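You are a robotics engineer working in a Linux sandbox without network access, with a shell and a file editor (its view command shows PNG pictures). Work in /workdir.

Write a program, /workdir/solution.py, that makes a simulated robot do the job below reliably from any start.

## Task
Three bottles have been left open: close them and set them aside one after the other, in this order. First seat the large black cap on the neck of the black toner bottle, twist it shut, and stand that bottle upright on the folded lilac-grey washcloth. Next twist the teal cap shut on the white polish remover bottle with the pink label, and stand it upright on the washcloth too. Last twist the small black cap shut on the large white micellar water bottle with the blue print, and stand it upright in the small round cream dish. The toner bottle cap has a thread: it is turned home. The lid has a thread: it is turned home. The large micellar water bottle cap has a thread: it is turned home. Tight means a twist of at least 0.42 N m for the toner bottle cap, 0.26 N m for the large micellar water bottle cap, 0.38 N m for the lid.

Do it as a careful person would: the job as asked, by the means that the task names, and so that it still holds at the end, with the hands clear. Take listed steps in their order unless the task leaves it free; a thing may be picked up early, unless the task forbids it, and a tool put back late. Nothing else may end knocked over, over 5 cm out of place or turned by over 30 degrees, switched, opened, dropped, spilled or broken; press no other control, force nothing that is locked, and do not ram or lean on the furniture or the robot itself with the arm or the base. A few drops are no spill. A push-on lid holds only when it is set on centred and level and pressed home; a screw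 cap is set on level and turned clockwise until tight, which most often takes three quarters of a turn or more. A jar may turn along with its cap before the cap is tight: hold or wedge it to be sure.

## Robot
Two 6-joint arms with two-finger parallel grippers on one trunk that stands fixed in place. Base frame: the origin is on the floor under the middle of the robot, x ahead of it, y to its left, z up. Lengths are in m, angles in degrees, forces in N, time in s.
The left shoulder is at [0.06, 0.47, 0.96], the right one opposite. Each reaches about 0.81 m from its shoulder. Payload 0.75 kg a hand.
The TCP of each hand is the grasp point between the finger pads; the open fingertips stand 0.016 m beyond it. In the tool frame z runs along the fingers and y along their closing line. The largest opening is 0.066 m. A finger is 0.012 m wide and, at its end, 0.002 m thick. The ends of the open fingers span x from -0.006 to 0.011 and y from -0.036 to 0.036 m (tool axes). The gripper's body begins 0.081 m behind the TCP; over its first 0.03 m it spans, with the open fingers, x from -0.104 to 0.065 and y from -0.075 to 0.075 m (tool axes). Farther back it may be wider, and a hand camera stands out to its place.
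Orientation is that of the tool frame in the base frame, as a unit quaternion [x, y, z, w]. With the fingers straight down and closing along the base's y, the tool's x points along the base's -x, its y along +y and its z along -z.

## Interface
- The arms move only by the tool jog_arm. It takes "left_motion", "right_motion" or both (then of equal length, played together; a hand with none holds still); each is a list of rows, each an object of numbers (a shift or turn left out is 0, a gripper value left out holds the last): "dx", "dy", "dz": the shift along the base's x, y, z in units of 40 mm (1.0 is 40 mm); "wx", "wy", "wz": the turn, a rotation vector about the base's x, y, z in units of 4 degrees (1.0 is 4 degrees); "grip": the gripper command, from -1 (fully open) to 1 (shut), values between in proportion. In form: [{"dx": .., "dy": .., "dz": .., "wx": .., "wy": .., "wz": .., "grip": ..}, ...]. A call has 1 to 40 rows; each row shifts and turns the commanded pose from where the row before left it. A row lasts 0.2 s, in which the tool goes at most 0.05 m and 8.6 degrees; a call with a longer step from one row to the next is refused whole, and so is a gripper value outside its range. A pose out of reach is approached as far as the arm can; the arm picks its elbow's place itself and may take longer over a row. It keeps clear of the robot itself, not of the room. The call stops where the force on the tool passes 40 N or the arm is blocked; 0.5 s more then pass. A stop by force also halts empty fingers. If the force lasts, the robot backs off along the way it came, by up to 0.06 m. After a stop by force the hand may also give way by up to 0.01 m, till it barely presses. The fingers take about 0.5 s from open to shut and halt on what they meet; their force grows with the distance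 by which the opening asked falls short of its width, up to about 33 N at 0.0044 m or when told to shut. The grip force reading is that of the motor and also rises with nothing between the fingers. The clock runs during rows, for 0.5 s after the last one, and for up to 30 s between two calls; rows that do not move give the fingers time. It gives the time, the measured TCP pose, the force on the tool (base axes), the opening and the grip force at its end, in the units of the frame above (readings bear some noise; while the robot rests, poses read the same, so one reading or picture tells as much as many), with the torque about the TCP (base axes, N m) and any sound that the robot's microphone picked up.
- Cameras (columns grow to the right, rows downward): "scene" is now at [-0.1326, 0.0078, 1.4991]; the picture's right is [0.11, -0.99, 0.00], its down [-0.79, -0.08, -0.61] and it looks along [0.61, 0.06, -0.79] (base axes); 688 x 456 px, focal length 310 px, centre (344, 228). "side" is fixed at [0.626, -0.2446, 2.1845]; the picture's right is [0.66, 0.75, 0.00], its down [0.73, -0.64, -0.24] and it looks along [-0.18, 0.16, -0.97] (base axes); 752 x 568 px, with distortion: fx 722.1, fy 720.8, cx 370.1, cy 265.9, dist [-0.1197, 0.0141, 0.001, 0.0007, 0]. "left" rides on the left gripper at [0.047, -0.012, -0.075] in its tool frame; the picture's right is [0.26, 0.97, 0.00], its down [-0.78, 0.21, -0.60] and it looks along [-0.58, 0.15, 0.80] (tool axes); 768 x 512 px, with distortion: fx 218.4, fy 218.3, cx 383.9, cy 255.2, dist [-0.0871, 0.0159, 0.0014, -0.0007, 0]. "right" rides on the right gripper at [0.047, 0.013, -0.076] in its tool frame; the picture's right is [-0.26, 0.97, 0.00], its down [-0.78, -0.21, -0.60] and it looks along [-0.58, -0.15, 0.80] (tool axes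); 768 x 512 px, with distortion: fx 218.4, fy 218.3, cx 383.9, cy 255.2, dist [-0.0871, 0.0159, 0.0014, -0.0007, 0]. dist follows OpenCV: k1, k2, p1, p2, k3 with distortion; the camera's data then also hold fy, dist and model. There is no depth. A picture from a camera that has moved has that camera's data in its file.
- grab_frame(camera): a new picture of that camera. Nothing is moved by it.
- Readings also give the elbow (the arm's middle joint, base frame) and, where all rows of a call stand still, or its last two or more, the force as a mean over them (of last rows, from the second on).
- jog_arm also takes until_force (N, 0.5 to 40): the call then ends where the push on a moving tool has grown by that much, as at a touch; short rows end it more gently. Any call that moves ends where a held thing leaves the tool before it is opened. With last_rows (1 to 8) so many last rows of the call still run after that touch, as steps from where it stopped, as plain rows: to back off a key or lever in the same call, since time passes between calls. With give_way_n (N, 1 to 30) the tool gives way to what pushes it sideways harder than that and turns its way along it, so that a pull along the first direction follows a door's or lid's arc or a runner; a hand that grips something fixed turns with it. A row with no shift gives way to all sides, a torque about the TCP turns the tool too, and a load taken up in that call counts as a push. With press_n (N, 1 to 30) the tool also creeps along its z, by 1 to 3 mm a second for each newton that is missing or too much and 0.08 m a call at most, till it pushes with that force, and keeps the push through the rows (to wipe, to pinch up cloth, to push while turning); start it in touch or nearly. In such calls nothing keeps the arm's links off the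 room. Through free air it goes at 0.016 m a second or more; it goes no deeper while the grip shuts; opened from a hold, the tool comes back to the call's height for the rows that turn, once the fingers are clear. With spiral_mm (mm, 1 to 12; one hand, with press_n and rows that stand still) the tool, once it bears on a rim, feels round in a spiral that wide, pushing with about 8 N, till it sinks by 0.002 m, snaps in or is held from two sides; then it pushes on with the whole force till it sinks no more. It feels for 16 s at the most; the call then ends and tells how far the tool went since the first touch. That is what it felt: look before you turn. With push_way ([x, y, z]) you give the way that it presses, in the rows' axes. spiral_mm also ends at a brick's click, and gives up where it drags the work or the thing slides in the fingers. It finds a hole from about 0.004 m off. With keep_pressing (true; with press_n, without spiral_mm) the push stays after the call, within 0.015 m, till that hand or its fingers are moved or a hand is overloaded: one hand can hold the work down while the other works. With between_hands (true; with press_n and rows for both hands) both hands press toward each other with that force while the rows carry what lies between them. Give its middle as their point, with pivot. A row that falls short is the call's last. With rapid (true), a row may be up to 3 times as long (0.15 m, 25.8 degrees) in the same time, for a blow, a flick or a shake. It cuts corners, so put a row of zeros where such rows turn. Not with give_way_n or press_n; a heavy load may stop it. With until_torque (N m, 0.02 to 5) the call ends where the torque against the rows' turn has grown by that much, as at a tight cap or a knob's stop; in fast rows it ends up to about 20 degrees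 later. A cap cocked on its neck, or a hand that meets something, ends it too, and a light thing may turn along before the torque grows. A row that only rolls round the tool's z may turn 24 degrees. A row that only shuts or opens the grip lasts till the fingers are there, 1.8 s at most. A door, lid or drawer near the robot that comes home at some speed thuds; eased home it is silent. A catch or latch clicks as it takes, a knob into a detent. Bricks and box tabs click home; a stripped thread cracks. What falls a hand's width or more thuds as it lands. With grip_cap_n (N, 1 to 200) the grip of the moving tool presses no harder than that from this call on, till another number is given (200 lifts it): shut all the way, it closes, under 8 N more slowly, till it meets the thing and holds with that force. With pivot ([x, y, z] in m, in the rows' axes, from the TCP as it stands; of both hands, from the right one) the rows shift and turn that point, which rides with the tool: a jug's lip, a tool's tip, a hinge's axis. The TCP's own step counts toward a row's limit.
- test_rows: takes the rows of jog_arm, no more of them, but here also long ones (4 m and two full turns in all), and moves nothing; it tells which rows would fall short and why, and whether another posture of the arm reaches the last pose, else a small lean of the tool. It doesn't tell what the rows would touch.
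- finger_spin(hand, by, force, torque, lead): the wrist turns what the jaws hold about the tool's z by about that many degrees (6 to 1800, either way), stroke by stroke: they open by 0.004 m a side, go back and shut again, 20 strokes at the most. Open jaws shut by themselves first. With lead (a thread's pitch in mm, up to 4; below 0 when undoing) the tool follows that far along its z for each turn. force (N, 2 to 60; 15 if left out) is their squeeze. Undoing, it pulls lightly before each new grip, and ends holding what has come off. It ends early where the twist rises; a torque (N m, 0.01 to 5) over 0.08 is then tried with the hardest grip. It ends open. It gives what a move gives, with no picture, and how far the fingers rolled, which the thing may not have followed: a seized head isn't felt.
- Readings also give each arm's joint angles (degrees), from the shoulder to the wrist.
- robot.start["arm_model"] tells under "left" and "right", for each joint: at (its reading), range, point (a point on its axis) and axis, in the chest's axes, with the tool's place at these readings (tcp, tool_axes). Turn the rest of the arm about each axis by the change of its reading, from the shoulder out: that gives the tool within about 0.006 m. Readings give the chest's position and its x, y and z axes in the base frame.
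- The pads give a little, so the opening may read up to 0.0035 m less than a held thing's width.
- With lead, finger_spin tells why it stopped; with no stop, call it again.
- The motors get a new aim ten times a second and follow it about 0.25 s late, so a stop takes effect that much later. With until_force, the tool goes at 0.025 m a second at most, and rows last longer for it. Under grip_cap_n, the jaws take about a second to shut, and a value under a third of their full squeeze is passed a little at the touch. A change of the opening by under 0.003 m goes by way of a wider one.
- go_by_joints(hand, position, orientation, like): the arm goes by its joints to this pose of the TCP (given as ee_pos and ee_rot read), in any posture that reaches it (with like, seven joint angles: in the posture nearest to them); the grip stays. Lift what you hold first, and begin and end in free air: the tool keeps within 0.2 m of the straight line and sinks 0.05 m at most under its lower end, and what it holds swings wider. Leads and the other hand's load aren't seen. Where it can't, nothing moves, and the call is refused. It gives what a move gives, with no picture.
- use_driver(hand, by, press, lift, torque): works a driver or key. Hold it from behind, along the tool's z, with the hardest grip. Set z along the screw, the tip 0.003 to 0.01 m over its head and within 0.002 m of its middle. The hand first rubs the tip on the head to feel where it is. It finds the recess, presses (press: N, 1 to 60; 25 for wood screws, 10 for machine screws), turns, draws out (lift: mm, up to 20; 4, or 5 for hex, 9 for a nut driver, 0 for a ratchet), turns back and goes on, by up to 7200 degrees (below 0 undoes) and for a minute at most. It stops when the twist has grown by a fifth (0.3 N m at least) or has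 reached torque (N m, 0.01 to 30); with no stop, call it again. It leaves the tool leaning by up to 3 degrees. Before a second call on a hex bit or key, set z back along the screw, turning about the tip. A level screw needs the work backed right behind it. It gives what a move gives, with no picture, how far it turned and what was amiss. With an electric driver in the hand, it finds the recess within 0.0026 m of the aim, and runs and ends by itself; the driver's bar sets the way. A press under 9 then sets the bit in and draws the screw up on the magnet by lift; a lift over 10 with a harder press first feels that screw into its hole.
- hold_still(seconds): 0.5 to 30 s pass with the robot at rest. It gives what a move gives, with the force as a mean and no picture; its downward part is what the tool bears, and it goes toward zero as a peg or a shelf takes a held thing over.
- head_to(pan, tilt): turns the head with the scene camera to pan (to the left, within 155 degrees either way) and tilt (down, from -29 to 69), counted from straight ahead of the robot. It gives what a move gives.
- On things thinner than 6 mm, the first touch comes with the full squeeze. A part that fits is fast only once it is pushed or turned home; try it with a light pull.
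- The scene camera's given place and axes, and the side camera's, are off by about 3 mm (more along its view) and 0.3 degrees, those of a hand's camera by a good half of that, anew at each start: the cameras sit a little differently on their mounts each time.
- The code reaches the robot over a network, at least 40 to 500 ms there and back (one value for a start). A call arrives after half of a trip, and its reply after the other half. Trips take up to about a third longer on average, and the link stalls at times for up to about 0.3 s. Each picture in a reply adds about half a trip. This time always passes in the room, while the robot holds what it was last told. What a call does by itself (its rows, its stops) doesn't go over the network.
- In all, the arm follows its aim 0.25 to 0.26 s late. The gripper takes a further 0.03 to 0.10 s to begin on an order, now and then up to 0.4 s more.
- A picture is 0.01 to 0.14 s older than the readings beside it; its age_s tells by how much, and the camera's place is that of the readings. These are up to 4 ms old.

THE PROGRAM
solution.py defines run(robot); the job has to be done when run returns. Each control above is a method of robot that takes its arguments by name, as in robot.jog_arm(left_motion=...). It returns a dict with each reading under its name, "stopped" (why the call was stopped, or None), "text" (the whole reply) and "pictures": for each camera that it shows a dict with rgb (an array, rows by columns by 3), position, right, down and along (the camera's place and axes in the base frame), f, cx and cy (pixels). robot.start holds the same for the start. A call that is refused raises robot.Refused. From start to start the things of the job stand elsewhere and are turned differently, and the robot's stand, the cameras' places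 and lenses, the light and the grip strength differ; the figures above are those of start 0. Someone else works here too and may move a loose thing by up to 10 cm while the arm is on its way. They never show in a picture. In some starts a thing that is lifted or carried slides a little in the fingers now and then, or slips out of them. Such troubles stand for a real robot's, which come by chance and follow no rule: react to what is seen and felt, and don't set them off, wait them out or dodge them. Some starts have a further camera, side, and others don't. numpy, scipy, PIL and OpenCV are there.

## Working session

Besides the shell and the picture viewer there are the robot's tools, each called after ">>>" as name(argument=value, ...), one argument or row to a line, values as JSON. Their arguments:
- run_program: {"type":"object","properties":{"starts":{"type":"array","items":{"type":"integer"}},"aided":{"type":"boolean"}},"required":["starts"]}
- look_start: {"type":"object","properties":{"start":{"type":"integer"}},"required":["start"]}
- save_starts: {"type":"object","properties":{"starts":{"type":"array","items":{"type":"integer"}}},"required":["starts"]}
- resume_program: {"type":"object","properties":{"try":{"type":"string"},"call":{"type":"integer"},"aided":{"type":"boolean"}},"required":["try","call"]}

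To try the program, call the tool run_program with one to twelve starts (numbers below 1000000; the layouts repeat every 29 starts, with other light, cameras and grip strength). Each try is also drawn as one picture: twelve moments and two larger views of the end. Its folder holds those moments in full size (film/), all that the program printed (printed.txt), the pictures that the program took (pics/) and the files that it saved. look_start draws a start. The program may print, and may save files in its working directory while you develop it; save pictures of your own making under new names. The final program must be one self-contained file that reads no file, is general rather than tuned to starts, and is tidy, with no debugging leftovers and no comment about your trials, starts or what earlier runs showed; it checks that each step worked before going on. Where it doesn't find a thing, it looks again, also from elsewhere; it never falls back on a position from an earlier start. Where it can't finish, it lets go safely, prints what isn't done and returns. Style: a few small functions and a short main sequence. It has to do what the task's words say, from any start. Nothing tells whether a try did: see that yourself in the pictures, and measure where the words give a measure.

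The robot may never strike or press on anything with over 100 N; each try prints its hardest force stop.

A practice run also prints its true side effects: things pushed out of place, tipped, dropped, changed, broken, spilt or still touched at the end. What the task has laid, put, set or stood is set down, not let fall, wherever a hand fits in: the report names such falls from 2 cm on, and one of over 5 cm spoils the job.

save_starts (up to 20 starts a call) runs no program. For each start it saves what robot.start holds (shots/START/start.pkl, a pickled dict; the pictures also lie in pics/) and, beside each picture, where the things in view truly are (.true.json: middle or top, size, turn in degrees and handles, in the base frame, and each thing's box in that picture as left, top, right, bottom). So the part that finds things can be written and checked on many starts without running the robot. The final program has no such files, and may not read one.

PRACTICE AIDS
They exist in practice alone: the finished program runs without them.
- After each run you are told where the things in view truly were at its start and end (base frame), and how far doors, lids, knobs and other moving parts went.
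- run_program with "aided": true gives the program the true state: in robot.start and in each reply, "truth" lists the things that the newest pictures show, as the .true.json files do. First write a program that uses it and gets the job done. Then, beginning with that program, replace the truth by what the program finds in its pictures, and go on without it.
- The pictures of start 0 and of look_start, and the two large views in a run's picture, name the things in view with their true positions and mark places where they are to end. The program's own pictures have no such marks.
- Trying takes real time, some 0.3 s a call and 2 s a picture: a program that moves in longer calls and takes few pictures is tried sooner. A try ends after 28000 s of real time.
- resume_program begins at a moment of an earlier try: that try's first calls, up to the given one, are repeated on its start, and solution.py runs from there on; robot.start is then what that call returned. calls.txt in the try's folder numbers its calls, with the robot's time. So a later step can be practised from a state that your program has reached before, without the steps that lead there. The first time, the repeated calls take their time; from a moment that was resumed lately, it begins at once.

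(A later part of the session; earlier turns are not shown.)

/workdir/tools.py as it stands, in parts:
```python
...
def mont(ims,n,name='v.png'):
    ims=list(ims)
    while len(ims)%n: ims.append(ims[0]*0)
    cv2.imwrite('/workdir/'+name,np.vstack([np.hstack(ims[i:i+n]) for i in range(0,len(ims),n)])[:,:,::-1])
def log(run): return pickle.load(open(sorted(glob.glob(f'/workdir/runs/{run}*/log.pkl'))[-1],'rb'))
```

```bash
cd /workdir; sed -E 's/\{"(left|right) joints allow[^]]*\]\}//' runs/004_start0/printed.txt | cut -c1-330 | sed -n '1,8p;36,68p'; echo; sed -E 's/\{"(left|right) joints allow[^]]*\]\}//' runs/004_start1/printed.txt | cut -c1-330 | grep -B1 -A3 'l gbj'
```

```text
   3.0 l  p [0.3032 0.347  1.1037] e [ 3.2 -3.   3.7] r [-0.8  0.3  0. ] F [11.2, -6.9, 5.7] T [-0.08, -0.38, 0.07] o 0.0659 0.1 q [26.6, -15.5, 0.0, 98.1, 0.4, 98.0, 26.5]  
   5.1 r  p [ 0.2541 -0.3498  1.1221] e [4.1 0.2 2.1] r [ 0.1 -0.2  0. ] F [9.4, 4.3, 5.8] T [0.23, -0.32, 0.02] o 0.0659 0.0 q [31.8, -23.4, 0.0, 101.3, 0.0, 102.3, 31.7]  
right hand would fall short: row 2 (row 2: joint 5 at its end (1 is at the shoulder); short by 0.56 m and 0.0 degrees; no clear posture reaches the last pose from here)
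t: 7.0
left_ee_pos: [0.3029, 0.3481, 1.1035]
left_ee_rot: [-0.001, 1.0, -0.001, -0.007]
left_ft_forc
  10.6 r  p [ 0.3625 -0.1137  1.0381] e [-3.5 -2.7 -0.9] r [ 0.5  0.2 -0.8] F [-11.2, -14.1, -8.0] T [0.32, -0.19, -0.07] o 0.0659 0.0 q [49.4, 22.0, 0.0, 63.8, 0.5, 94.1, 0.6]  
  42.5 r  p [ 0.3828 -0.1155  1.0085] e [  1.3   0.5 -19.6] r [-2.3  1.7 -0.3] F [14.5, 17.2, 4.6] T [-0.35, 0.17, -0.05] o 0.0659 0.1 q [47.8, 23.2, 0.0, 67.6, -0.3, 87.4, -4.4]  
  43.6 r  p [ 0.3832 -0.1149  1.0105] e [  0.5  -0.8 -17.8] r [-1.8  1.7 -0.4] F [-4.3, -4.7, -7.5] T [0.29, -0.22, 0.01] o 0.0659 0.1 q [47.8, 23.2, 0.0, 67.3, -0.2, 87.4, -5.2]  
  44.7 r  p [ 0.3814 -0.1113  1.016 ] e [  1.7  -2.1 -14.9] r [-1.1  1.1  0.1] F [-6.1, -7.7, -7.6] T [0.35, -0.2, 0.01] o 0.0659 0.1 q [48.3, 23.1, 0.0, 66.3, -0.2, 88.1, -4.9]  
  45.9 r  p [ 0.379  -0.1102  1.0184] e [ 0.4 -1.  -7.7] r [-1.   0.6  0.3] F [-11.3, -11.9, -6.2] T [0.18, -0.28, 0.04] o 0.0659 0.1 q [48.3, 23.1, 0.0, 65.8, 0.2, 88.7, -4.5]  
  47.0 r  p [ 0.366  -0.113   1.0345] e [ 0.  -2.  -4.5] r [-0.2  0.5 -0. ] F [-12.5, -14.9, -7.1] T [0.28, -0.13, 0.06] o 0.0659 0.0 q [49.3, 23.2, 0.0, 62.6, 0.2, 94.8, -0.3]  
  50.1 r  p [ 0.3659 -0.1121  1.0345] e [-0.1 -1.1 -4.5] r [-0.7  0.4 -0.3] F [-13.6, -15.6, -8.6] T [0.33, -0.21, -0.01] o 0.0659 0.0 q [49.5, 23.6, 0.0, 62.0, -0.1, 95.3, -49.8]  
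  53.3 r  p [ 0.3661 -0.1117  1.0342] e [ 0.1 -0.7 -4.8] r [-0.8  0.6 -0.2] F [-6.7, -8.1, -1.4] T [-0.11, 0.21, 0.0] o 0.0659 0.1 q [49.5, 23.8, 0.0, 61.7, -0.1, 95.5, -99.9]  
  56.5 r  p [ 0.3659 -0.1112  1.0328] e [-0.1 -0.2 -6.2] r [-0.8  0.7 -0.2] F [-0.6, 0.7, 2.5] T [-0.27, 0.16, -0.03] o 0.0659 0.0 q [49.5, 23.9, 0.0, 61.9, 0.0, 95.2, -149.9]  
  59.0 r  p [ 0.366  -0.1112  1.0325] e [ 0.  -0.2 -6.5] r [  -1.2   -0.6 -137.8] F [-1.5, -0.3, -0.5] T [-0.08, -0.02, -0.62] o 0.0659 0.1 q [49.5, 23.9, 0.0, 61.9, 0.0, 95.2, -172.2]  {'right hand out of reach, approached as far as the arm can': 'row 5 (row 5: joint 6 at its end (1 is at the shoulder); short by 0.001 m and 7.0
  62.1 r  p [ 0.3648 -0.1102  1.0333] e [-1.2  0.8 -5.7] r [  -1.3   -0.7 -134.5] F [-10.9, -13.8, -7.5] T [0.36, -0.16, 0.03] o 0.0659 0.0 q [49.8, 23.9, 0.0, 61.7, -0.1, 95.4, -125.4]  
  65.3 r  p [ 0.3652 -0.1097  1.0318] e [-0.8  1.3 -7.2] r [  -1.2   -0.6 -134.2] F [5.3, 7.7, 6.1] T [-0.34, 0.17, 0.02] o 0.0659 0.1 q [49.8, 24.0, 0.0, 61.7, 0.0, 95.3, -75.7]  
  70.0 r  p [ 0.365  -0.1092  1.0302] e [-1.   1.8 -8.8] r [  0.7   1.4 172.4] F [6.4, 8.0, 5.4] T [-0.25, 0.34, -0.56] o 0.0659 0.1 q [49.9, 24.1, 0.0, 62.1, -0.3, 94.9, -172.2]  {'right hand out of reach, approached as far as the arm can': 'row 16 (row 16: joint 6 at its end (1 is at the shoulder); short by 0.001 m and 7.0 deg
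  72.2 r  p [ 0.3165 -0.1566  1.0455] e [  0.5   4.4 -13.5] r [  1.4   3.1 172.6] F [10.3, 13.7, 5.3] T [-0.27, 0.24, -0.54] o 0.0659 0.1 q [50.9, 10.3, 0.0, 79.6, -0.4, 92.2, -172.2]  
  74.9 r  p [ 0.4401 -0.2594  1.0348] e [-5.9  1.6 -4.2] r [  0.7   1.4 173.1] F [-15.7, -7.2, -7.8] T [0.15, -0.31, -0.6] o 0.0659 0.1 q [29.3, 15.5, 0.0, 74.2, -0.6, 91.1, -172.3]  
  78.0 r  p [ 0.3246 -0.0615  0.9929] e [-1.4 -0.5 -6.1] r [  0.2   1.5 172.5] F [-11.2, -16.8, -5.8] T [0.35, -0.15, -0.59] o 0.0659 0.0 q [57.2, 27.1, 0.0, 64.2, -0.4, 89.4, -172.2]  
  80.2 r  p [ 0.3252 -0.0516  0.938 ] e [-0.8 -0.6 -1. ] r [ -0.3   1.2 172.5] F [1.1, 2.7, 5.0] T [-0.33, 0.12, -0.6] o 0.0659 0.0 q [57.8, 30.1, 0.0, 70.0, -0.5, 80.5, -172.2]  
  82.5 r  p [ 0.3244 -0.0498  1.0338] e [-1.6  1.2 -5.2] r [ -0.1   1.3 172.5] F [-11.8, -19.0, -8.3] T [0.22, -0.23, -0.64] o 0.0659 0.2 q [58.0, 30.2, 0.0, 51.3, -0.5, 99.2, -172.2]  
  84.2 r  p [ 0.3173 -0.0627  1.0245] e [ 67.3 287.3 -95.5] r [  1.2   4.2 172.4] F [11.9, 22.2, 7.1] T [-0.25, 0.26, -0.63] o 0.0659 0.0 q [58.0, 27.8, 0.0, 57.2, -0.6, 97.8, -172.2]  {'right hand out of reach, approached as far as the arm can': 'row 1 (row 1: joint 6 at its end (1 is at the shoulder); short by 0.011 m and 1.0 
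  88.1 l  p [0.3526 0.0594 1.025 ] e [-13.4  70.4  26. ] r [ 7.3 12.9  8.1] F [-4.6, 5.6, 1.4] T [0.15, -0.04, 0.3] o 0.0659 0.1 q [55.9, 0.7, 0.0, 117.0, -77.5, 3.6, 86.2]  {'left hand out of reach, approached as far as the arm can': "row 12 (row 12: the arm can't take that pose from this posture; short by 0.016 m and 4.0 degre
  91.0 l gbj p [ 0.3652 -0.0073  0.9902] e [-0.8  3.7 -8.8] r [1.3 0.9 0.1] F [-5.8, 12.4, 3.9] T [0.33, 0.14, -0.04] o 0.0659 0.0 q [57.4, 15.8, 0.0, 112.3, -0.4, -21.5, 0.4]  {}
  92.1 l  p [ 0.3728 -0.0109  0.9788] e [-3.1  2.4 -8.6] r [0.8 1.2 0.2] F [-8.4, 11.0, 2.7] T [0.23, 0.27, 0.07] o 0.0659 0.1 q [56.5, 18.1, 0.0, 111.0, -3.3, -22.0, -1.9]  
  93.3 l  p [ 0.3788 -0.0127  0.9831] e [-2.1  3.  -7.8] r [ 0.8  0.6 -0.1] F [-6.8, 11.3, 2.1] T [-0.01, -0.07, 0.0] o 0.0659 0.1 q [56.0, 18.3, 0.0, 109.5, -4.7, -20.6, -0.9]  
  94.4 l  p [ 0.3793 -0.0131  0.983 ] e [-0.2 -0.  -3.1] r [0.3 0.6 0.1] F [1.1, -1.6, 5.9] T [0.37, 0.2, -0.03] o 0.0659 0.1 q [56.0, 18.6, 0.0, 109.6, -4.2, -21.6, -1.2]  
  95.5 l  p [ 0.3771 -0.0143  0.9818] e [ 1.3  1.5 -4.9] r [ 0.6  0.1 -0.1] F [0.2, 2.5, 2.4] T [-0.21, -0.26, -0.06] o 0.0659 0.0 q [56.4, 18.6, 0.0, 109.8, -3.2, -21.7, -1.9]  
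  96.7 l  p [ 0.3774 -0.0135  0.9812] e [-2.   0.  -6.6] r [ 0.6  0.6 -0.2] F [-3.0, 1.3, 3.0] T [-0.15, -0.06, 0.04] o 0.0659 0.0 q [55.8, 18.6, 0.0, 109.8, -6.9, -21.6, 2.2]  
  98.1 l  p [0.3516 0.0056 0.9791] e [  2.6  -1.9 -21.5] r [2.1 0.8 0.1] F [7.3, -12.8, -7.2] T [-0.31, -0.18, 0.07] o 0.0659 0.2 q [58.7, 13.8, 0.0, 116.0, 6.7, -20.7, -6.9]  
  99.2 l  p [0.3458 0.0029 0.9798] e [  1.5  -1.5 -22.5] r [ 2.1  1.4 -0. ] F [8.6, -12.0, -4.3] T [0.28, 0.18, -0.09] o 0.0659 0.0 q [60.2, 13.7, 0.0, 116.1, 12.9, -21.0, -12.3]  
 100.5 l  p [0.3415 0.0035 0.977 ] e [  0.6  -1.  -21.8] r [2.1 1.4 0.1] F [5.9, -13.1, -3.8] T [0.25, 0.18, 0.01] o 0.0659 0.1 q [60.6, 13.6, 0.0, 116.8, 12.6, -21.5, -12.6]  
 101.6 l  p [0.3375 0.0011 0.9783] e [  1.1  -0.1 -17.4] r [ 1.7  1.1 -0.1] F [6.3, -7.3, -1.2] T [0.26, 0.16, -0.09] o 0.0659 0.2 q [61.7, 13.6, 0.0, 116.9, 17.1, -22.4, -16.2]  
 102.7 l  p [0.338  0.0036 0.9725] e [ -2.9  -0.6 -24.9] r [ 2.4  1.3 -0. ] F [1.6, -5.9, -8.0] T [-0.27, -0.2, 0.11] o 0.0659 0.0 q [61.0, 13.6, 0.0, 116.9, 14.0, -20.3, -13.8]  
 103.8 l  p [ 0.3472 -0.0147  0.9748] e [-3.5  1.9 -7.9] r [1.1 0.7 0.2] F [-8.1, 9.7, 2.9] T [0.23, 0.18, 0.04] o 0.0659 0.1 q [59.6, 17.3, 0.0, 114.1, 2.0, -25.3, -3.7]  
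 104.9 l  p [ 0.3468 -0.0188  0.9776] e [-1.8  1.8 -7.6] r [0.8 0.3 0.3] F [-6.8, 10.9, 1.1] T [-0.33, -0.16, 0.08] o 0.0659 0.0 q [59.6, 17.6, 0.0, 113.1, 0.2, -24.7, -2.4]  
 106.0 l  p [ 0.3463 -0.0202  0.9786] e [-1.6 -1.4 -3.1] r [ 0.6  0.3 -0.1] F [-0.6, -2.6, 7.3] T [0.33, 0.21, 0.1] o 0.0659 0.1 q [59.3, 17.8, 0.0, 113.2, -2.7, -26.0, -0.8]  

  65.7 l  p [ 0.3971 -0.0419  0.9937] e [-3.9  4.1 -5.3] r [ 1.4 -0.6  0.4] F [-9.6, 12.9, 1.3] T [0.36, 0.1, -0.05] o 0.0661 0.0 q [57.1, 22.7, 0.0, 100.8, -175.8, 17.6, 175.0]  
  66.5 l gbj p [ 0.3989 -0.0438  0.9888] e [ -2.1   2.2 -10.2] r [1.5 0.2 0.8] F [-9.0, 14.6, -0.3] T [-0.23, -0.28, 0.0] o 0.0661 0.2 q [57.1, 23.5, 0.0, 100.1, -174.8, 17.2, 174.8]  {}
  67.4 l  p [ 0.4042 -0.0485  0.9773] e [ -6.7  -0.2 -10.1] r [1.5 0.5 1.3] F [-10.0, 13.7, 1.0] T [-0.04, 0.05, 0.07] o 0.0661 0.0 q [56.8, 25.7, 0.0, 98.6, -175.5, 17.1, 170.4]  
  68.2 l  p [ 0.4096 -0.0508  0.981 ] e [-6.3 -0.1 -9.9] r [ 1.4 -0.   1.1] F [-10.6, 13.6, 0.7] T [-0.29, -0.16, 0.07] o 0.0661 0.2 q [56.5, 26.0, 0.0, 97.0, -175.3, 15.8, 170.2]  
  69.0 l  p [ 0.4109 -0.0517  0.982 ] e [-3.6 -3.6 -4.1] r [1.1 0.1 1.3] F [2.1, -4.1, 5.0] T [0.3, 0.25, 0.01] o 0.0661 0.0 q [56.4, 26.2, 0.0, 96.8, -175.7, 16.1, 170.6]  
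```

```bash
cd /workdir && cat > kin.py <<'E'
import numpy as np
from scipy.spatial.transform import Rotation as Rot
SH={'left':np.array([.06,.47,.96]),'right':np.array([.06,-.47,.96])}
UP,FORE,HAND,OFF=np.hypot(.05955,.3),.3,.1997,np.arctan2(.05955,.3)
B=Rot.from_euler('y',90,degrees=True)
def joints(h,q7):
    q=np.radians(np.array(q7)[[0,1,3,4,5,6]])
    return q*([-1,1,1,-1,1,-1] if h=='left' else 1)
def fk(h,q):
    R=Rot.from_euler('ZY',q[:2]); p=SH[h]+R.apply([.05955,0,.3])
    R=R*Rot.from_euler('y',q[2]-np.pi/2); p=p+R.apply([FORE,0,0])
    R=R*Rot.from_euler('XYX',q[3:]); return p+R.apply([HAND,0,0]),R*B
def ik(h,p,R):
    w=p-R.apply([0,0,HAND])-SH[h]; d=np.linalg.norm(w)
    a=np.arccos((UP**2+d*d-FORE**2)/(2*UP*d)); b=np.arccos((UP**2+FORE**2-d*d)/(2*UP*FORE))
    q0=np.arctan2(w[1],w[0]); q1=np.arccos(w[2]/d)-a-OFF; q2=np.pi-b+OFF
    M=(Rot.from_euler('ZY',[q0,q1+q2-np.pi/2]).inv()*R*B.inv()).as_euler('XYX')
    if abs(M[0])>np.pi/2: M=np.array([M[0]+np.pi,-M[1],M[2]+np.pi]); M=(M+np.pi)%(2*np.pi)-np.pi
    return np.r_[q0,q1,q2,M]
def jac(h,q):
    p,R=fk(h,q); J=[]
    for e in np.eye(6)*1e-5:
        p1,R1=fk(h,q+e); J.append(np.r_[p1-p,(R1*R.inv()).as_rotvec()]/1e-5)
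    return np.array(J).T
E
cat > a1.py <<'E'
from tools import *; from kin import *
for st in (0,9,1):
  L=log(f'004_start{st}')
  for h in ('right','left'):
    if st==1 and h=='left': continue
    E=[];TAU=[];Q=[]
    for r in L:
        if r['tag']=='mv' and r['cmd'][0]==h:
            q=joints(h,r[h+'_joint angles']); p,R=fk(h,q)
            qc=ik(h,r['cmd'][1],Rot.from_quat(r['cmd'][2]))
            qm=ik(h,np.array(r[h+'_ee_pos']),Rot.from_quat(r[h+'_ee_rot']))
            tau=jac(h,q).T@np.r_[r[h+'_ft_force'],r[h+'_torque']]
            E.append(np.degrees(qc-qm));TAU.append(tau);Q.append(np.degrees(qm)); fe=(p-r[h+'_ee_pos'])*1e3
    E,TAU,Q=map(np.array,(E,TAU,Q))
    print(st,h,'fk err',fe)
    if st==0:
      for i in range(1,len(E)): print((Q[i]-Q[i-1]).round(2),E[i].round(2),TAU[i].round(2))
    for j in range(6):
        a=np.polyfit(TAU[:,j],E[:,j],1); dq=np.diff(Q[:,j]); e=E[1:,j]
        print(j,'deg/Nm, off',a,'res',np.std(E[:,j]-np.polyval(a,TAU[:,j])).round(3),'lead+',e[dq>.3].mean().round(2),e[dq>.3].std().round(2),'lead-',e[dq<-.3].mean().round(2),e[dq<-.3].std().round(2))
E
python3 a1.py
```

```text
0 right fk err [ 0.3116 -0.3649  0.4184]
[ 0.76  0.46  1.27  0.98 -5.51  1.15] [ 0.12 -0.6   0.61  0.25 -0.77 -0.01] [ 0.13 -2.33 -2.06 -0.04 -0.33 -0.04]
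[ 0.03  0.98 -0.79 -0.01  0.84 -0.07] [-0.2  -0.38 -0.65  0.07  0.29 -0.28] [ 0.27  1.94  5.71  0.17  3.78 -0.  ]
[ 0.3   0.16 -0.12 -0.57  0.1   0.29] [ 0.14 -0.62 -0.02 -0.02 -0.64  0.23] [-0.32  1.07  4.28 -0.06  3.45 -0.02]
[ 0.33  0.15  0.14 -0.46 -0.19 -0.3 ] [ 0.02 -1.36  0.28  0.18  0.02 -0.25] [-0.44 -1.76 -3.43 -0.07 -2.15  0.07]
[-0.05  0.21 -1.03 -0.34  0.62 -0.94] [ 0.13 -0.52 -0.43 -0.24  0.01 -0.24] [-0.32  2.01  5.72  0.01  3.79  0.04]
[-3.41 -3.01  3.87  2.59  2.22 -5.62] [-0.21 -2.46  0.05  0.14  0.29 -0.32] [ 0.08 -0.59 -5.43  0.05 -4.56  0.05]
[ 0.21 -0.21  0.36 -0.05  0.99 -0.19] [ 0.2  -2.23 -0.28 -0.18  0.09 -0.23] [-0.19  1.34 -1.05  0.01 -1.9   0.02]
[ 0.04 -0.07 -0.06 -0.04  0.39 -0.72] [-0.15 -2.35 -0.58 -0.11  0.27 -0.3 ] [ 0.08  1.84 -0.62  0.1  -1.82  0.03]
[ 0.28 -0.37  0.11 -0.12 -0.06  0.03] [ 0.2  -2.59 -0.1  -0.07 -0.48 -0.33] [-0.62  0.77 -2.96 -0.16 -2.65 -0.01]
[-0.22 -1.43  0.91  0.79 -0.26 -0.79] [-0.11 -2.29  0.05  0.2  -0.16  0.08] [ 0.19 -1.11 -5.7   0.13 -3.93  0.04]
[-0.33 -0.09  0.33  0.47 -0.05  6.3 ] [-0.09 -1.35 -0.12  0.09  0.29  0.31] [-0.13 -1.1  -3.93 -0.06 -2.74 -0.03]
[ 0.09 -0.01  0.65 -0.05 -0.51  0.68] [ 0.15 -2.4   0.24  0.24 -0.34 -0.05] [-0.7  -1.   -5.59 -0.18 -3.85 -0.02]
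[-0.02 -0.01 -1.34 -0.07  1.52 -0.83] [-0.09 -1.13 -0.49 -0.07 -0.04 -0.27] [0.32 2.25 3.97 0.12 1.87 0.04]
[-0.1   0.59 -2.27  0.02  1.43  0.08] [ 0.01  0.05 -1.23 -0.02  0.47  0.33] [ 0.46  2.26  5.78 -0.05  3.45 -0.05]
[-0.45  0.45 -1.29 -0.33  1.24  0.08] [ 0.06 -0.29 -0.76 -0.32  0.26  0.2 ] [ 0.91  2.    5.5   0.34  3.39 -0.  ]
[ 2.26  2.49 -0.47 -6.32 -1.32  0.47] [ 0.26 -0.2  -0.63 -0.38 -0.18  0.25] [-0.55  1.44  4.87 -0.    3.71 -0.02]
[ 0.39 -0.04  0.48 -0.23 -0.68  0.41] [ 0.12 -0.67 -0.13  0.4  -0.1   0.31] [ 0.22 -2.38 -2.94 -0.1  -0.96 -0.02]
[ 0.01  0.64 -1.55  0.06  1.03  0.47] [-0.08 -0.15 -0.98  0.21  0.44  0.16] [-0.06  2.1   5.55  0.13  3.51 -0.02]
[-0.23  0.73 -0.7  -0.55  0.44 -0.65] [-0.12 -0.37 -0.57 -0.2   0.06 -0.07] [0.22 1.26 5.19 0.41 3.77 0.03]
[-0.33  0.    0.08 -0.18 -0.17 -0.49] [-0.32 -0.48 -0.25  0.1   0.23 -0.01] [ 0.54 -2.24 -2.71  0.18 -0.95  0.01]
[ 1.37  2.45 -6.83  3.24  2.85  1.9 ] [ 0.22 -0.19 -0.87  0.3   0.12  0.42] [-0.18  2.17  5.56 -0.15  3.84 -0.01]
[ 0.21  0.09  1.25  0.16 -0.52  0.26] [ 0.35 -1.61  0.47 -0.39 -0.57  0.31] [-0.2  -2.16 -4.05 -0.06 -2.31 -0.05]
[-0.01  0.08 -1.71 -0.01  0.6  -0.65] [-0.06 -0.47 -0.38  0.09 -0.14 -0.25] [0.23 2.35 5.76 0.15 3.95 0.02]
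[ 0.    0.06  0.89 -0.2  -1.36  0.1 ] [-0.05 -0.69 -0.17 -0.17 -0.04  0.35] [ 0.84 -1.99 -2.77  0.39 -1.25 -0.04]
[-0.03  0.03  0.03  0.11 -0.1   0.86] [ 0.03 -0.54 -0.11  0.1  -0.59  0.32] [ 0.04  0.08  2.71 -0.06  2.82 -0.04]
[-2.86 -2.96  9.85  0.81 -8.82 -5.57] [-0.12 -2.82  0.75  0.15 -0.95 -0.36] [ 0.39 -0.86 -5.62  0.07 -4.27  0.04]
[-0.02 -1.52  2.9   0.18 -2.19 -0.93] [-0.06 -2.5   0.25  0.33 -0.61 -0.33] [ 0.36 -0.74 -5.62  0.05 -4.14  0.04]
[-0.   -0.05 -0.3   0.04  0.09 -0.77] [ 0.13 -1.83 -0.46 -0.06 -0.18 -0.26] [ 0.02  2.92  3.23  0.04  0.96 -0.01]
[ 0.43 -0.07 -0.93  0.03  0.49  0.17] [ 0.37 -1.04 -1.17 -0.13  0.65  0.47] [-0.27  2.71  3.88 -0.02  1.63 -0.  ]
[ 0.16  0.02 -0.49  0.33  0.71  0.42] [ 0.03 -0.76 -0.23  0.22 -0.16  0.34] [ 0.3   1.7   4.77  0.01  3.   -0.04]
0 deg/Nm, off [-0.2343  0.0392] res 0.135 lead+ 0.18 0.11 lead- -0.13 0.12
1 deg/Nm, off [ 0.1494 -1.2055] res 0.851 lead+ -0.27 0.18 lead- -2.53 0.17
2 deg/Nm, off [-0.0848 -0.2187] res 0.306 lead+ 0.16 0.32 lead- -0.68 0.29
3 deg/Nm, off [-0.4795  0.0463] res 0.194 lead+ 0.19 0.07 lead- -0.16 0.19
4 deg/Nm, off [ 0.0395 -0.0887] res 0.369 lead+ 0.19 0.23 lead- -0.45 0.31
5 deg/Nm, off [-6.1258  0.0105] res 0.195 lead+ 0.23 0.15 lead- -0.21 0.14
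0 left fk err [ 0.0472  0.0475 -0.7694]
[ 0.78  2.31 -1.32  2.53 -0.55  2.63] [ 0.2  -0.13 -0.79  0.51 -0.44  0.16] [-0.52 -1.46  2.62 -0.02  0.62 -0.12]
[ 0.6   0.17 -1.46  1.86  1.41 -1.48] [-0.05 -0.11 -0.88 -0.53  0.01  0.47] [ 0.32 -1.57  2.26  0.03  0.34  0.05]
[-0.02  0.25  0.12 -0.54 -1.    0.36] [ 0.02 -0.21  0.06 -0.13 -0.44  0.45] [-0.01 -2.95 -2.57  0.02 -0.82  0.04]
[-0.37  0.07  0.06 -0.93  0.03  0.69] [-0.32 -0.34 -0.14 -1.05 -0.1   0.63] [ 0.83 -1.75 -0.86 -0.   -0.65  0.12]
[ 0.54 -0.04  0.04  3.77  0.08 -4.25] [ 0.12 -0.39 -0.25 -0.46 -0.2   0.57] [-1.   -1.95 -0.76  0.07 -0.61 -0.04]
[ -2.96  -4.75   6.28 -14.09   0.76   9.65] [-0.1  -2.54  0.4   0.22 -0.04 -0.56] [-0.28  3.87 -1.14  0.01  0.05 -0.04]
[-1.46 -0.16  0.05 -6.09 -0.16  5.16] [-0.14 -2.44  0.22 -0.49 -0.33  0.57] [ 0.5   2.97 -1.65  0.04  0.18  0.04]
[-0.32 -0.08  0.75  0.66 -0.54 -0.01] [-0.01 -2.25  0.1   0.13 -0.33  0.07] [-0.92  2.62 -1.84  0.16  0.18 -0.01]
[-1.17  0.01  0.03 -4.59 -0.87  3.79] [-0.25 -1.74  0.03 -0.79 -0.41  0.78] [ 0.83  1.13 -1.64  0.01 -0.11  0.05]
[ 0.75 -0.01  0.07  3.11  1.94 -2.46] [ 0.46 -2.31 -0.45  1.2   0.16 -1.01] [-0.78  4.08  1.41  0.02  0.79 -0.03]
[ 1.26  3.8  -2.9  11.54 -4.97 -9.71] [ 0.43 -0.12 -0.67  1.49 -0.54 -1.15] [-1.09 -1.53  2.24  0.1   0.44 -0.04]
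[ 0.06  0.17 -0.86  1.99  0.55 -1.47] [ 0.27 -0.34 -0.64  1.37  0.16 -1.19] [-0.11 -1.21  2.39 -0.05  0.13 -0.05]
[ 0.39  0.26  0.03  3.29 -1.16 -1.94] [ 0.26 -0.26  0.2   0.26 -0.59 -0.19] [-0.94 -3.72 -3.15  0.06 -1.13 -0.05]
[ 0.21  0.03  0.22  2.06  0.15 -0.99] [ 0.01 -0.48 -0.03 -0.12 -0.09  0.19] [-0.26 -2.01 -1.76 -0.08 -0.95 -0.1 ]
[ 0.14  0.78 -0.67  1.45  0.83 -1.01] [ 0.11 -0.26 -0.88  0.01  0.61 -0.1 ] [-0.56 -1.57  2.32  0.06  0.03 -0.07]
[ 0.39 -0.73 -0.09 -0.5   4.74 -0.87] [ 0.12 -2.56 -0.73 -0.76  0.21  0.2 ] [0.05 5.18 3.77 0.19 1.57 0.16]
[ 1.16 -0.12 -0.05  4.09 -1.42 -3.84] [ 0.07 -1.61 -0.49 -0.04 -0.28 -0.14] [-0.89  1.64  2.15  0.09  0.94 -0.09]
[ 0.04 -0.02 -0.06 -1.34  0.22  0.64] [-0.1  -1.29 -0.42 -0.84  0.12  0.76] [0.12 1.46 1.77 0.1  0.47 0.07]
[-0.01  0.03  0.31 -3.44 -2.    3.27] [-0.22 -0.72  0.16 -0.87 -0.53  0.72] [ 0.8  -1.7  -2.57 -0.08 -0.63  0.06]
[ 0.46  0.01  0.88  1.74 -0.92 -0.34] [ 0.07 -0.97  0.04 -0.11 -0.23  0.15] [-0.15 -1.08 -2.64 -0.08 -0.57 -0.06]
[ -1.72  -0.72  -0.01 -11.26   1.41   7.17] [-0.32 -2.51 -0.62 -0.95 -0.06  0.21] [ 0.99  4.62  3.56 -0.14  1.38  0.04]
[-0.05 -0.14 -0.5   0.08 -0.03 -0.81] [ 0.27 -2.11 -0.63  0.3  -0.62 -0.37] [-0.97  4.1   3.36  0.03  1.58 -0.05]
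[ 0.12 -0.05 -0.83 -1.04  0.89  0.84] [-0.01 -1.75 -0.77  0.09  0.05  0.11] [ 0.8   3.57  3.43 -0.09  1.16  0.06]
[-0.04  0.02 -0.16  2.87 -0.23 -3.29] [-0.21 -1.2  -0.76 -0.   -0.18 -0.16] [-0.02  1.52  3.01 -0.06  0.89 -0.04]
[-0.03 -0.02 -0.29  2.08 -1.12 -1.67] [-0.31 -0.56 -0.8  -0.4  -0.57  0.39] [ 0.42 -0.57  2.51 -0.1   0.73 -0.04]
[-0.79 -0.55  1.55 -9.28 -1.35  8.68] [-0.53 -2.43  0.02 -2.04 -0.48  1.49] [ 0.66  3.59 -1.33 -0.01  0.5   0.04]
[-0.46 -0.03 -0.4  -3.57  0.5   3.61] [-0.26 -2.09 -0.93 -0.52  0.08  0.62] [ 1.2   4.54  3.76 -0.22  1.31  0.07]
[-0.52 -0.01 -0.35 -1.26  0.04  0.98] [-0.39 -1.96 -0.76 -1.02 -0.04  1.16] [ 0.3   3.95  3.73 -0.11  1.26  0.07]
[-0.05 -0.05 -0.03  0.08  0.31  0.2 ] [-0.36 -2.45  0.07 -0.68  0.13  1.08] [-0.44  3.68 -1.18  0.01  0.28 -0.1 ]
[-0.04 -0.22  0.6   1.72  0.04 -0.83] [-0.29 -2.41 -0.12 -0.23  0.24  0.26] [-0.24  3.5  -1.61  0.03  0.11 -0.07]
0 deg/Nm, off [-0.2545 -0.0564] res 0.174 lead+ 0.19 0.16 lead- -0.26 0.15
1 deg/Nm, off [-0.3257 -0.9878] res 0.285 lead+ -0.17 0.06 lead- -2.51 0.05
2 deg/Nm, off [-0.1606 -0.2487] res 0.147 lead+ 0.1 0.16 lead- -0.77 0.1
3 deg/Nm, off [ 1.4385 -0.2177] res 0.713 lead+ 0.21 0.63 lead- -0.7 0.56
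4 deg/Nm, off [ 0.0724 -0.2   ] res 0.308 lead+ 0.13 0.18 lead- -0.44 0.11
5 deg/Nm, off [3.6322 0.2195] res 0.562 lead+ 0.55 0.49 lead- -0.14 0.55
9 right fk err [-0.2591 -0.2464 -0.0941]
0 deg/Nm, off [-0.2936 -0.0347] res 0.126 lead+ 0.14 0.07 lead- -0.22 0.06
1 deg/Nm, off [ 0.1178 -1.0685] res 0.97 lead+ -0.11 0.2 lead- -2.46 0.06
2 deg/Nm, off [-0.0873 -0.414 ] res 0.27 lead+ -0.07 0.15 lead- -0.92 0.34
3 deg/Nm, off [-0.456  -0.0137] res 0.174 lead+ 0.13 0.11 lead- -0.13 0.13
4 deg/Nm, off [0.0227 0.0308] res 0.304 lead+ 0.18 0.25 lead- -0.2 0.23
5 deg/Nm, off [-3.5996  0.0118] res 0.21 lead+ 0.2 0.13 lead- -0.17 0.15
9 left fk err [-0.0848  0.3513 -0.5537]
0 deg/Nm, off [-0.2116 -0.0122] res 0.136 lead+ 0.16 0.08 lead- -0.14 0.1
1 deg/Nm, off [-0.3142 -0.9078] res 0.325 lead+ -0.13 0.19 lead- -2.48 0.05
2 deg/Nm, off [-0.1534 -0.312 ] res 0.21 lead+ 0.13 0.14 lead- -0.96 0.12
3 deg/Nm, off [ 0.6661 -0.0049] res 0.547 lead+ 0.15 0.45 lead- -0.18 0.48
4 deg/Nm, off [ 0.113  -0.1659] res 0.355 lead+ 0.23 0.27 lead- -0.42 0.24
5 deg/Nm, off [3.593  0.0647] res 0.474 lead+ 0.16 0.52 lead- -0.08 0.4
1 right fk err [ 0.0235 -0.0729  0.2864]
0 deg/Nm, off [-0.2551  0.0302] res 0.176 lead+ 0.26 0.08 lead- -0.25 0.08
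1 deg/Nm, off [ 0.1316 -1.0826] res 0.923 lead+ -0.04 0.15 lead- -2.43 0.16
2 deg/Nm, off [-0.106  -0.3903] res 0.31 lead+ 0.1 0.23 lead- -1.13 0.24
3 deg/Nm, off [-0.4608  0.0703] res 0.225 lead+ 0.3 0.13 lead- -0.1 0.27
4 deg/Nm, off [0.06   0.0027] res 0.349 lead+ 0.36 0.22 lead- -0.42 0.14
5 deg/Nm, off [-5.9734 -0.0059] res 0.198 lead+ 0.2 0.12 lead- -0.18 0.14
```

```bash
cd /workdir && python3 -c "
from tools import *
L=log('004_start1')
ims=[r['pictures']['left']['rgb'] for r in L if 'left' in r['pictures'] and r['tag']!='start']
L=log('004_start0')
ims0=[r['pictures']['left']['rgb'] for r in L if 'left' in r['pictures'] and r['tag']!='start']
mont([ims[2],ims[3],ims[4],ims0[2],ims0[3],ims0[4],ims0[6],ims0[7]],2)
"
```

```text
(no output)
```

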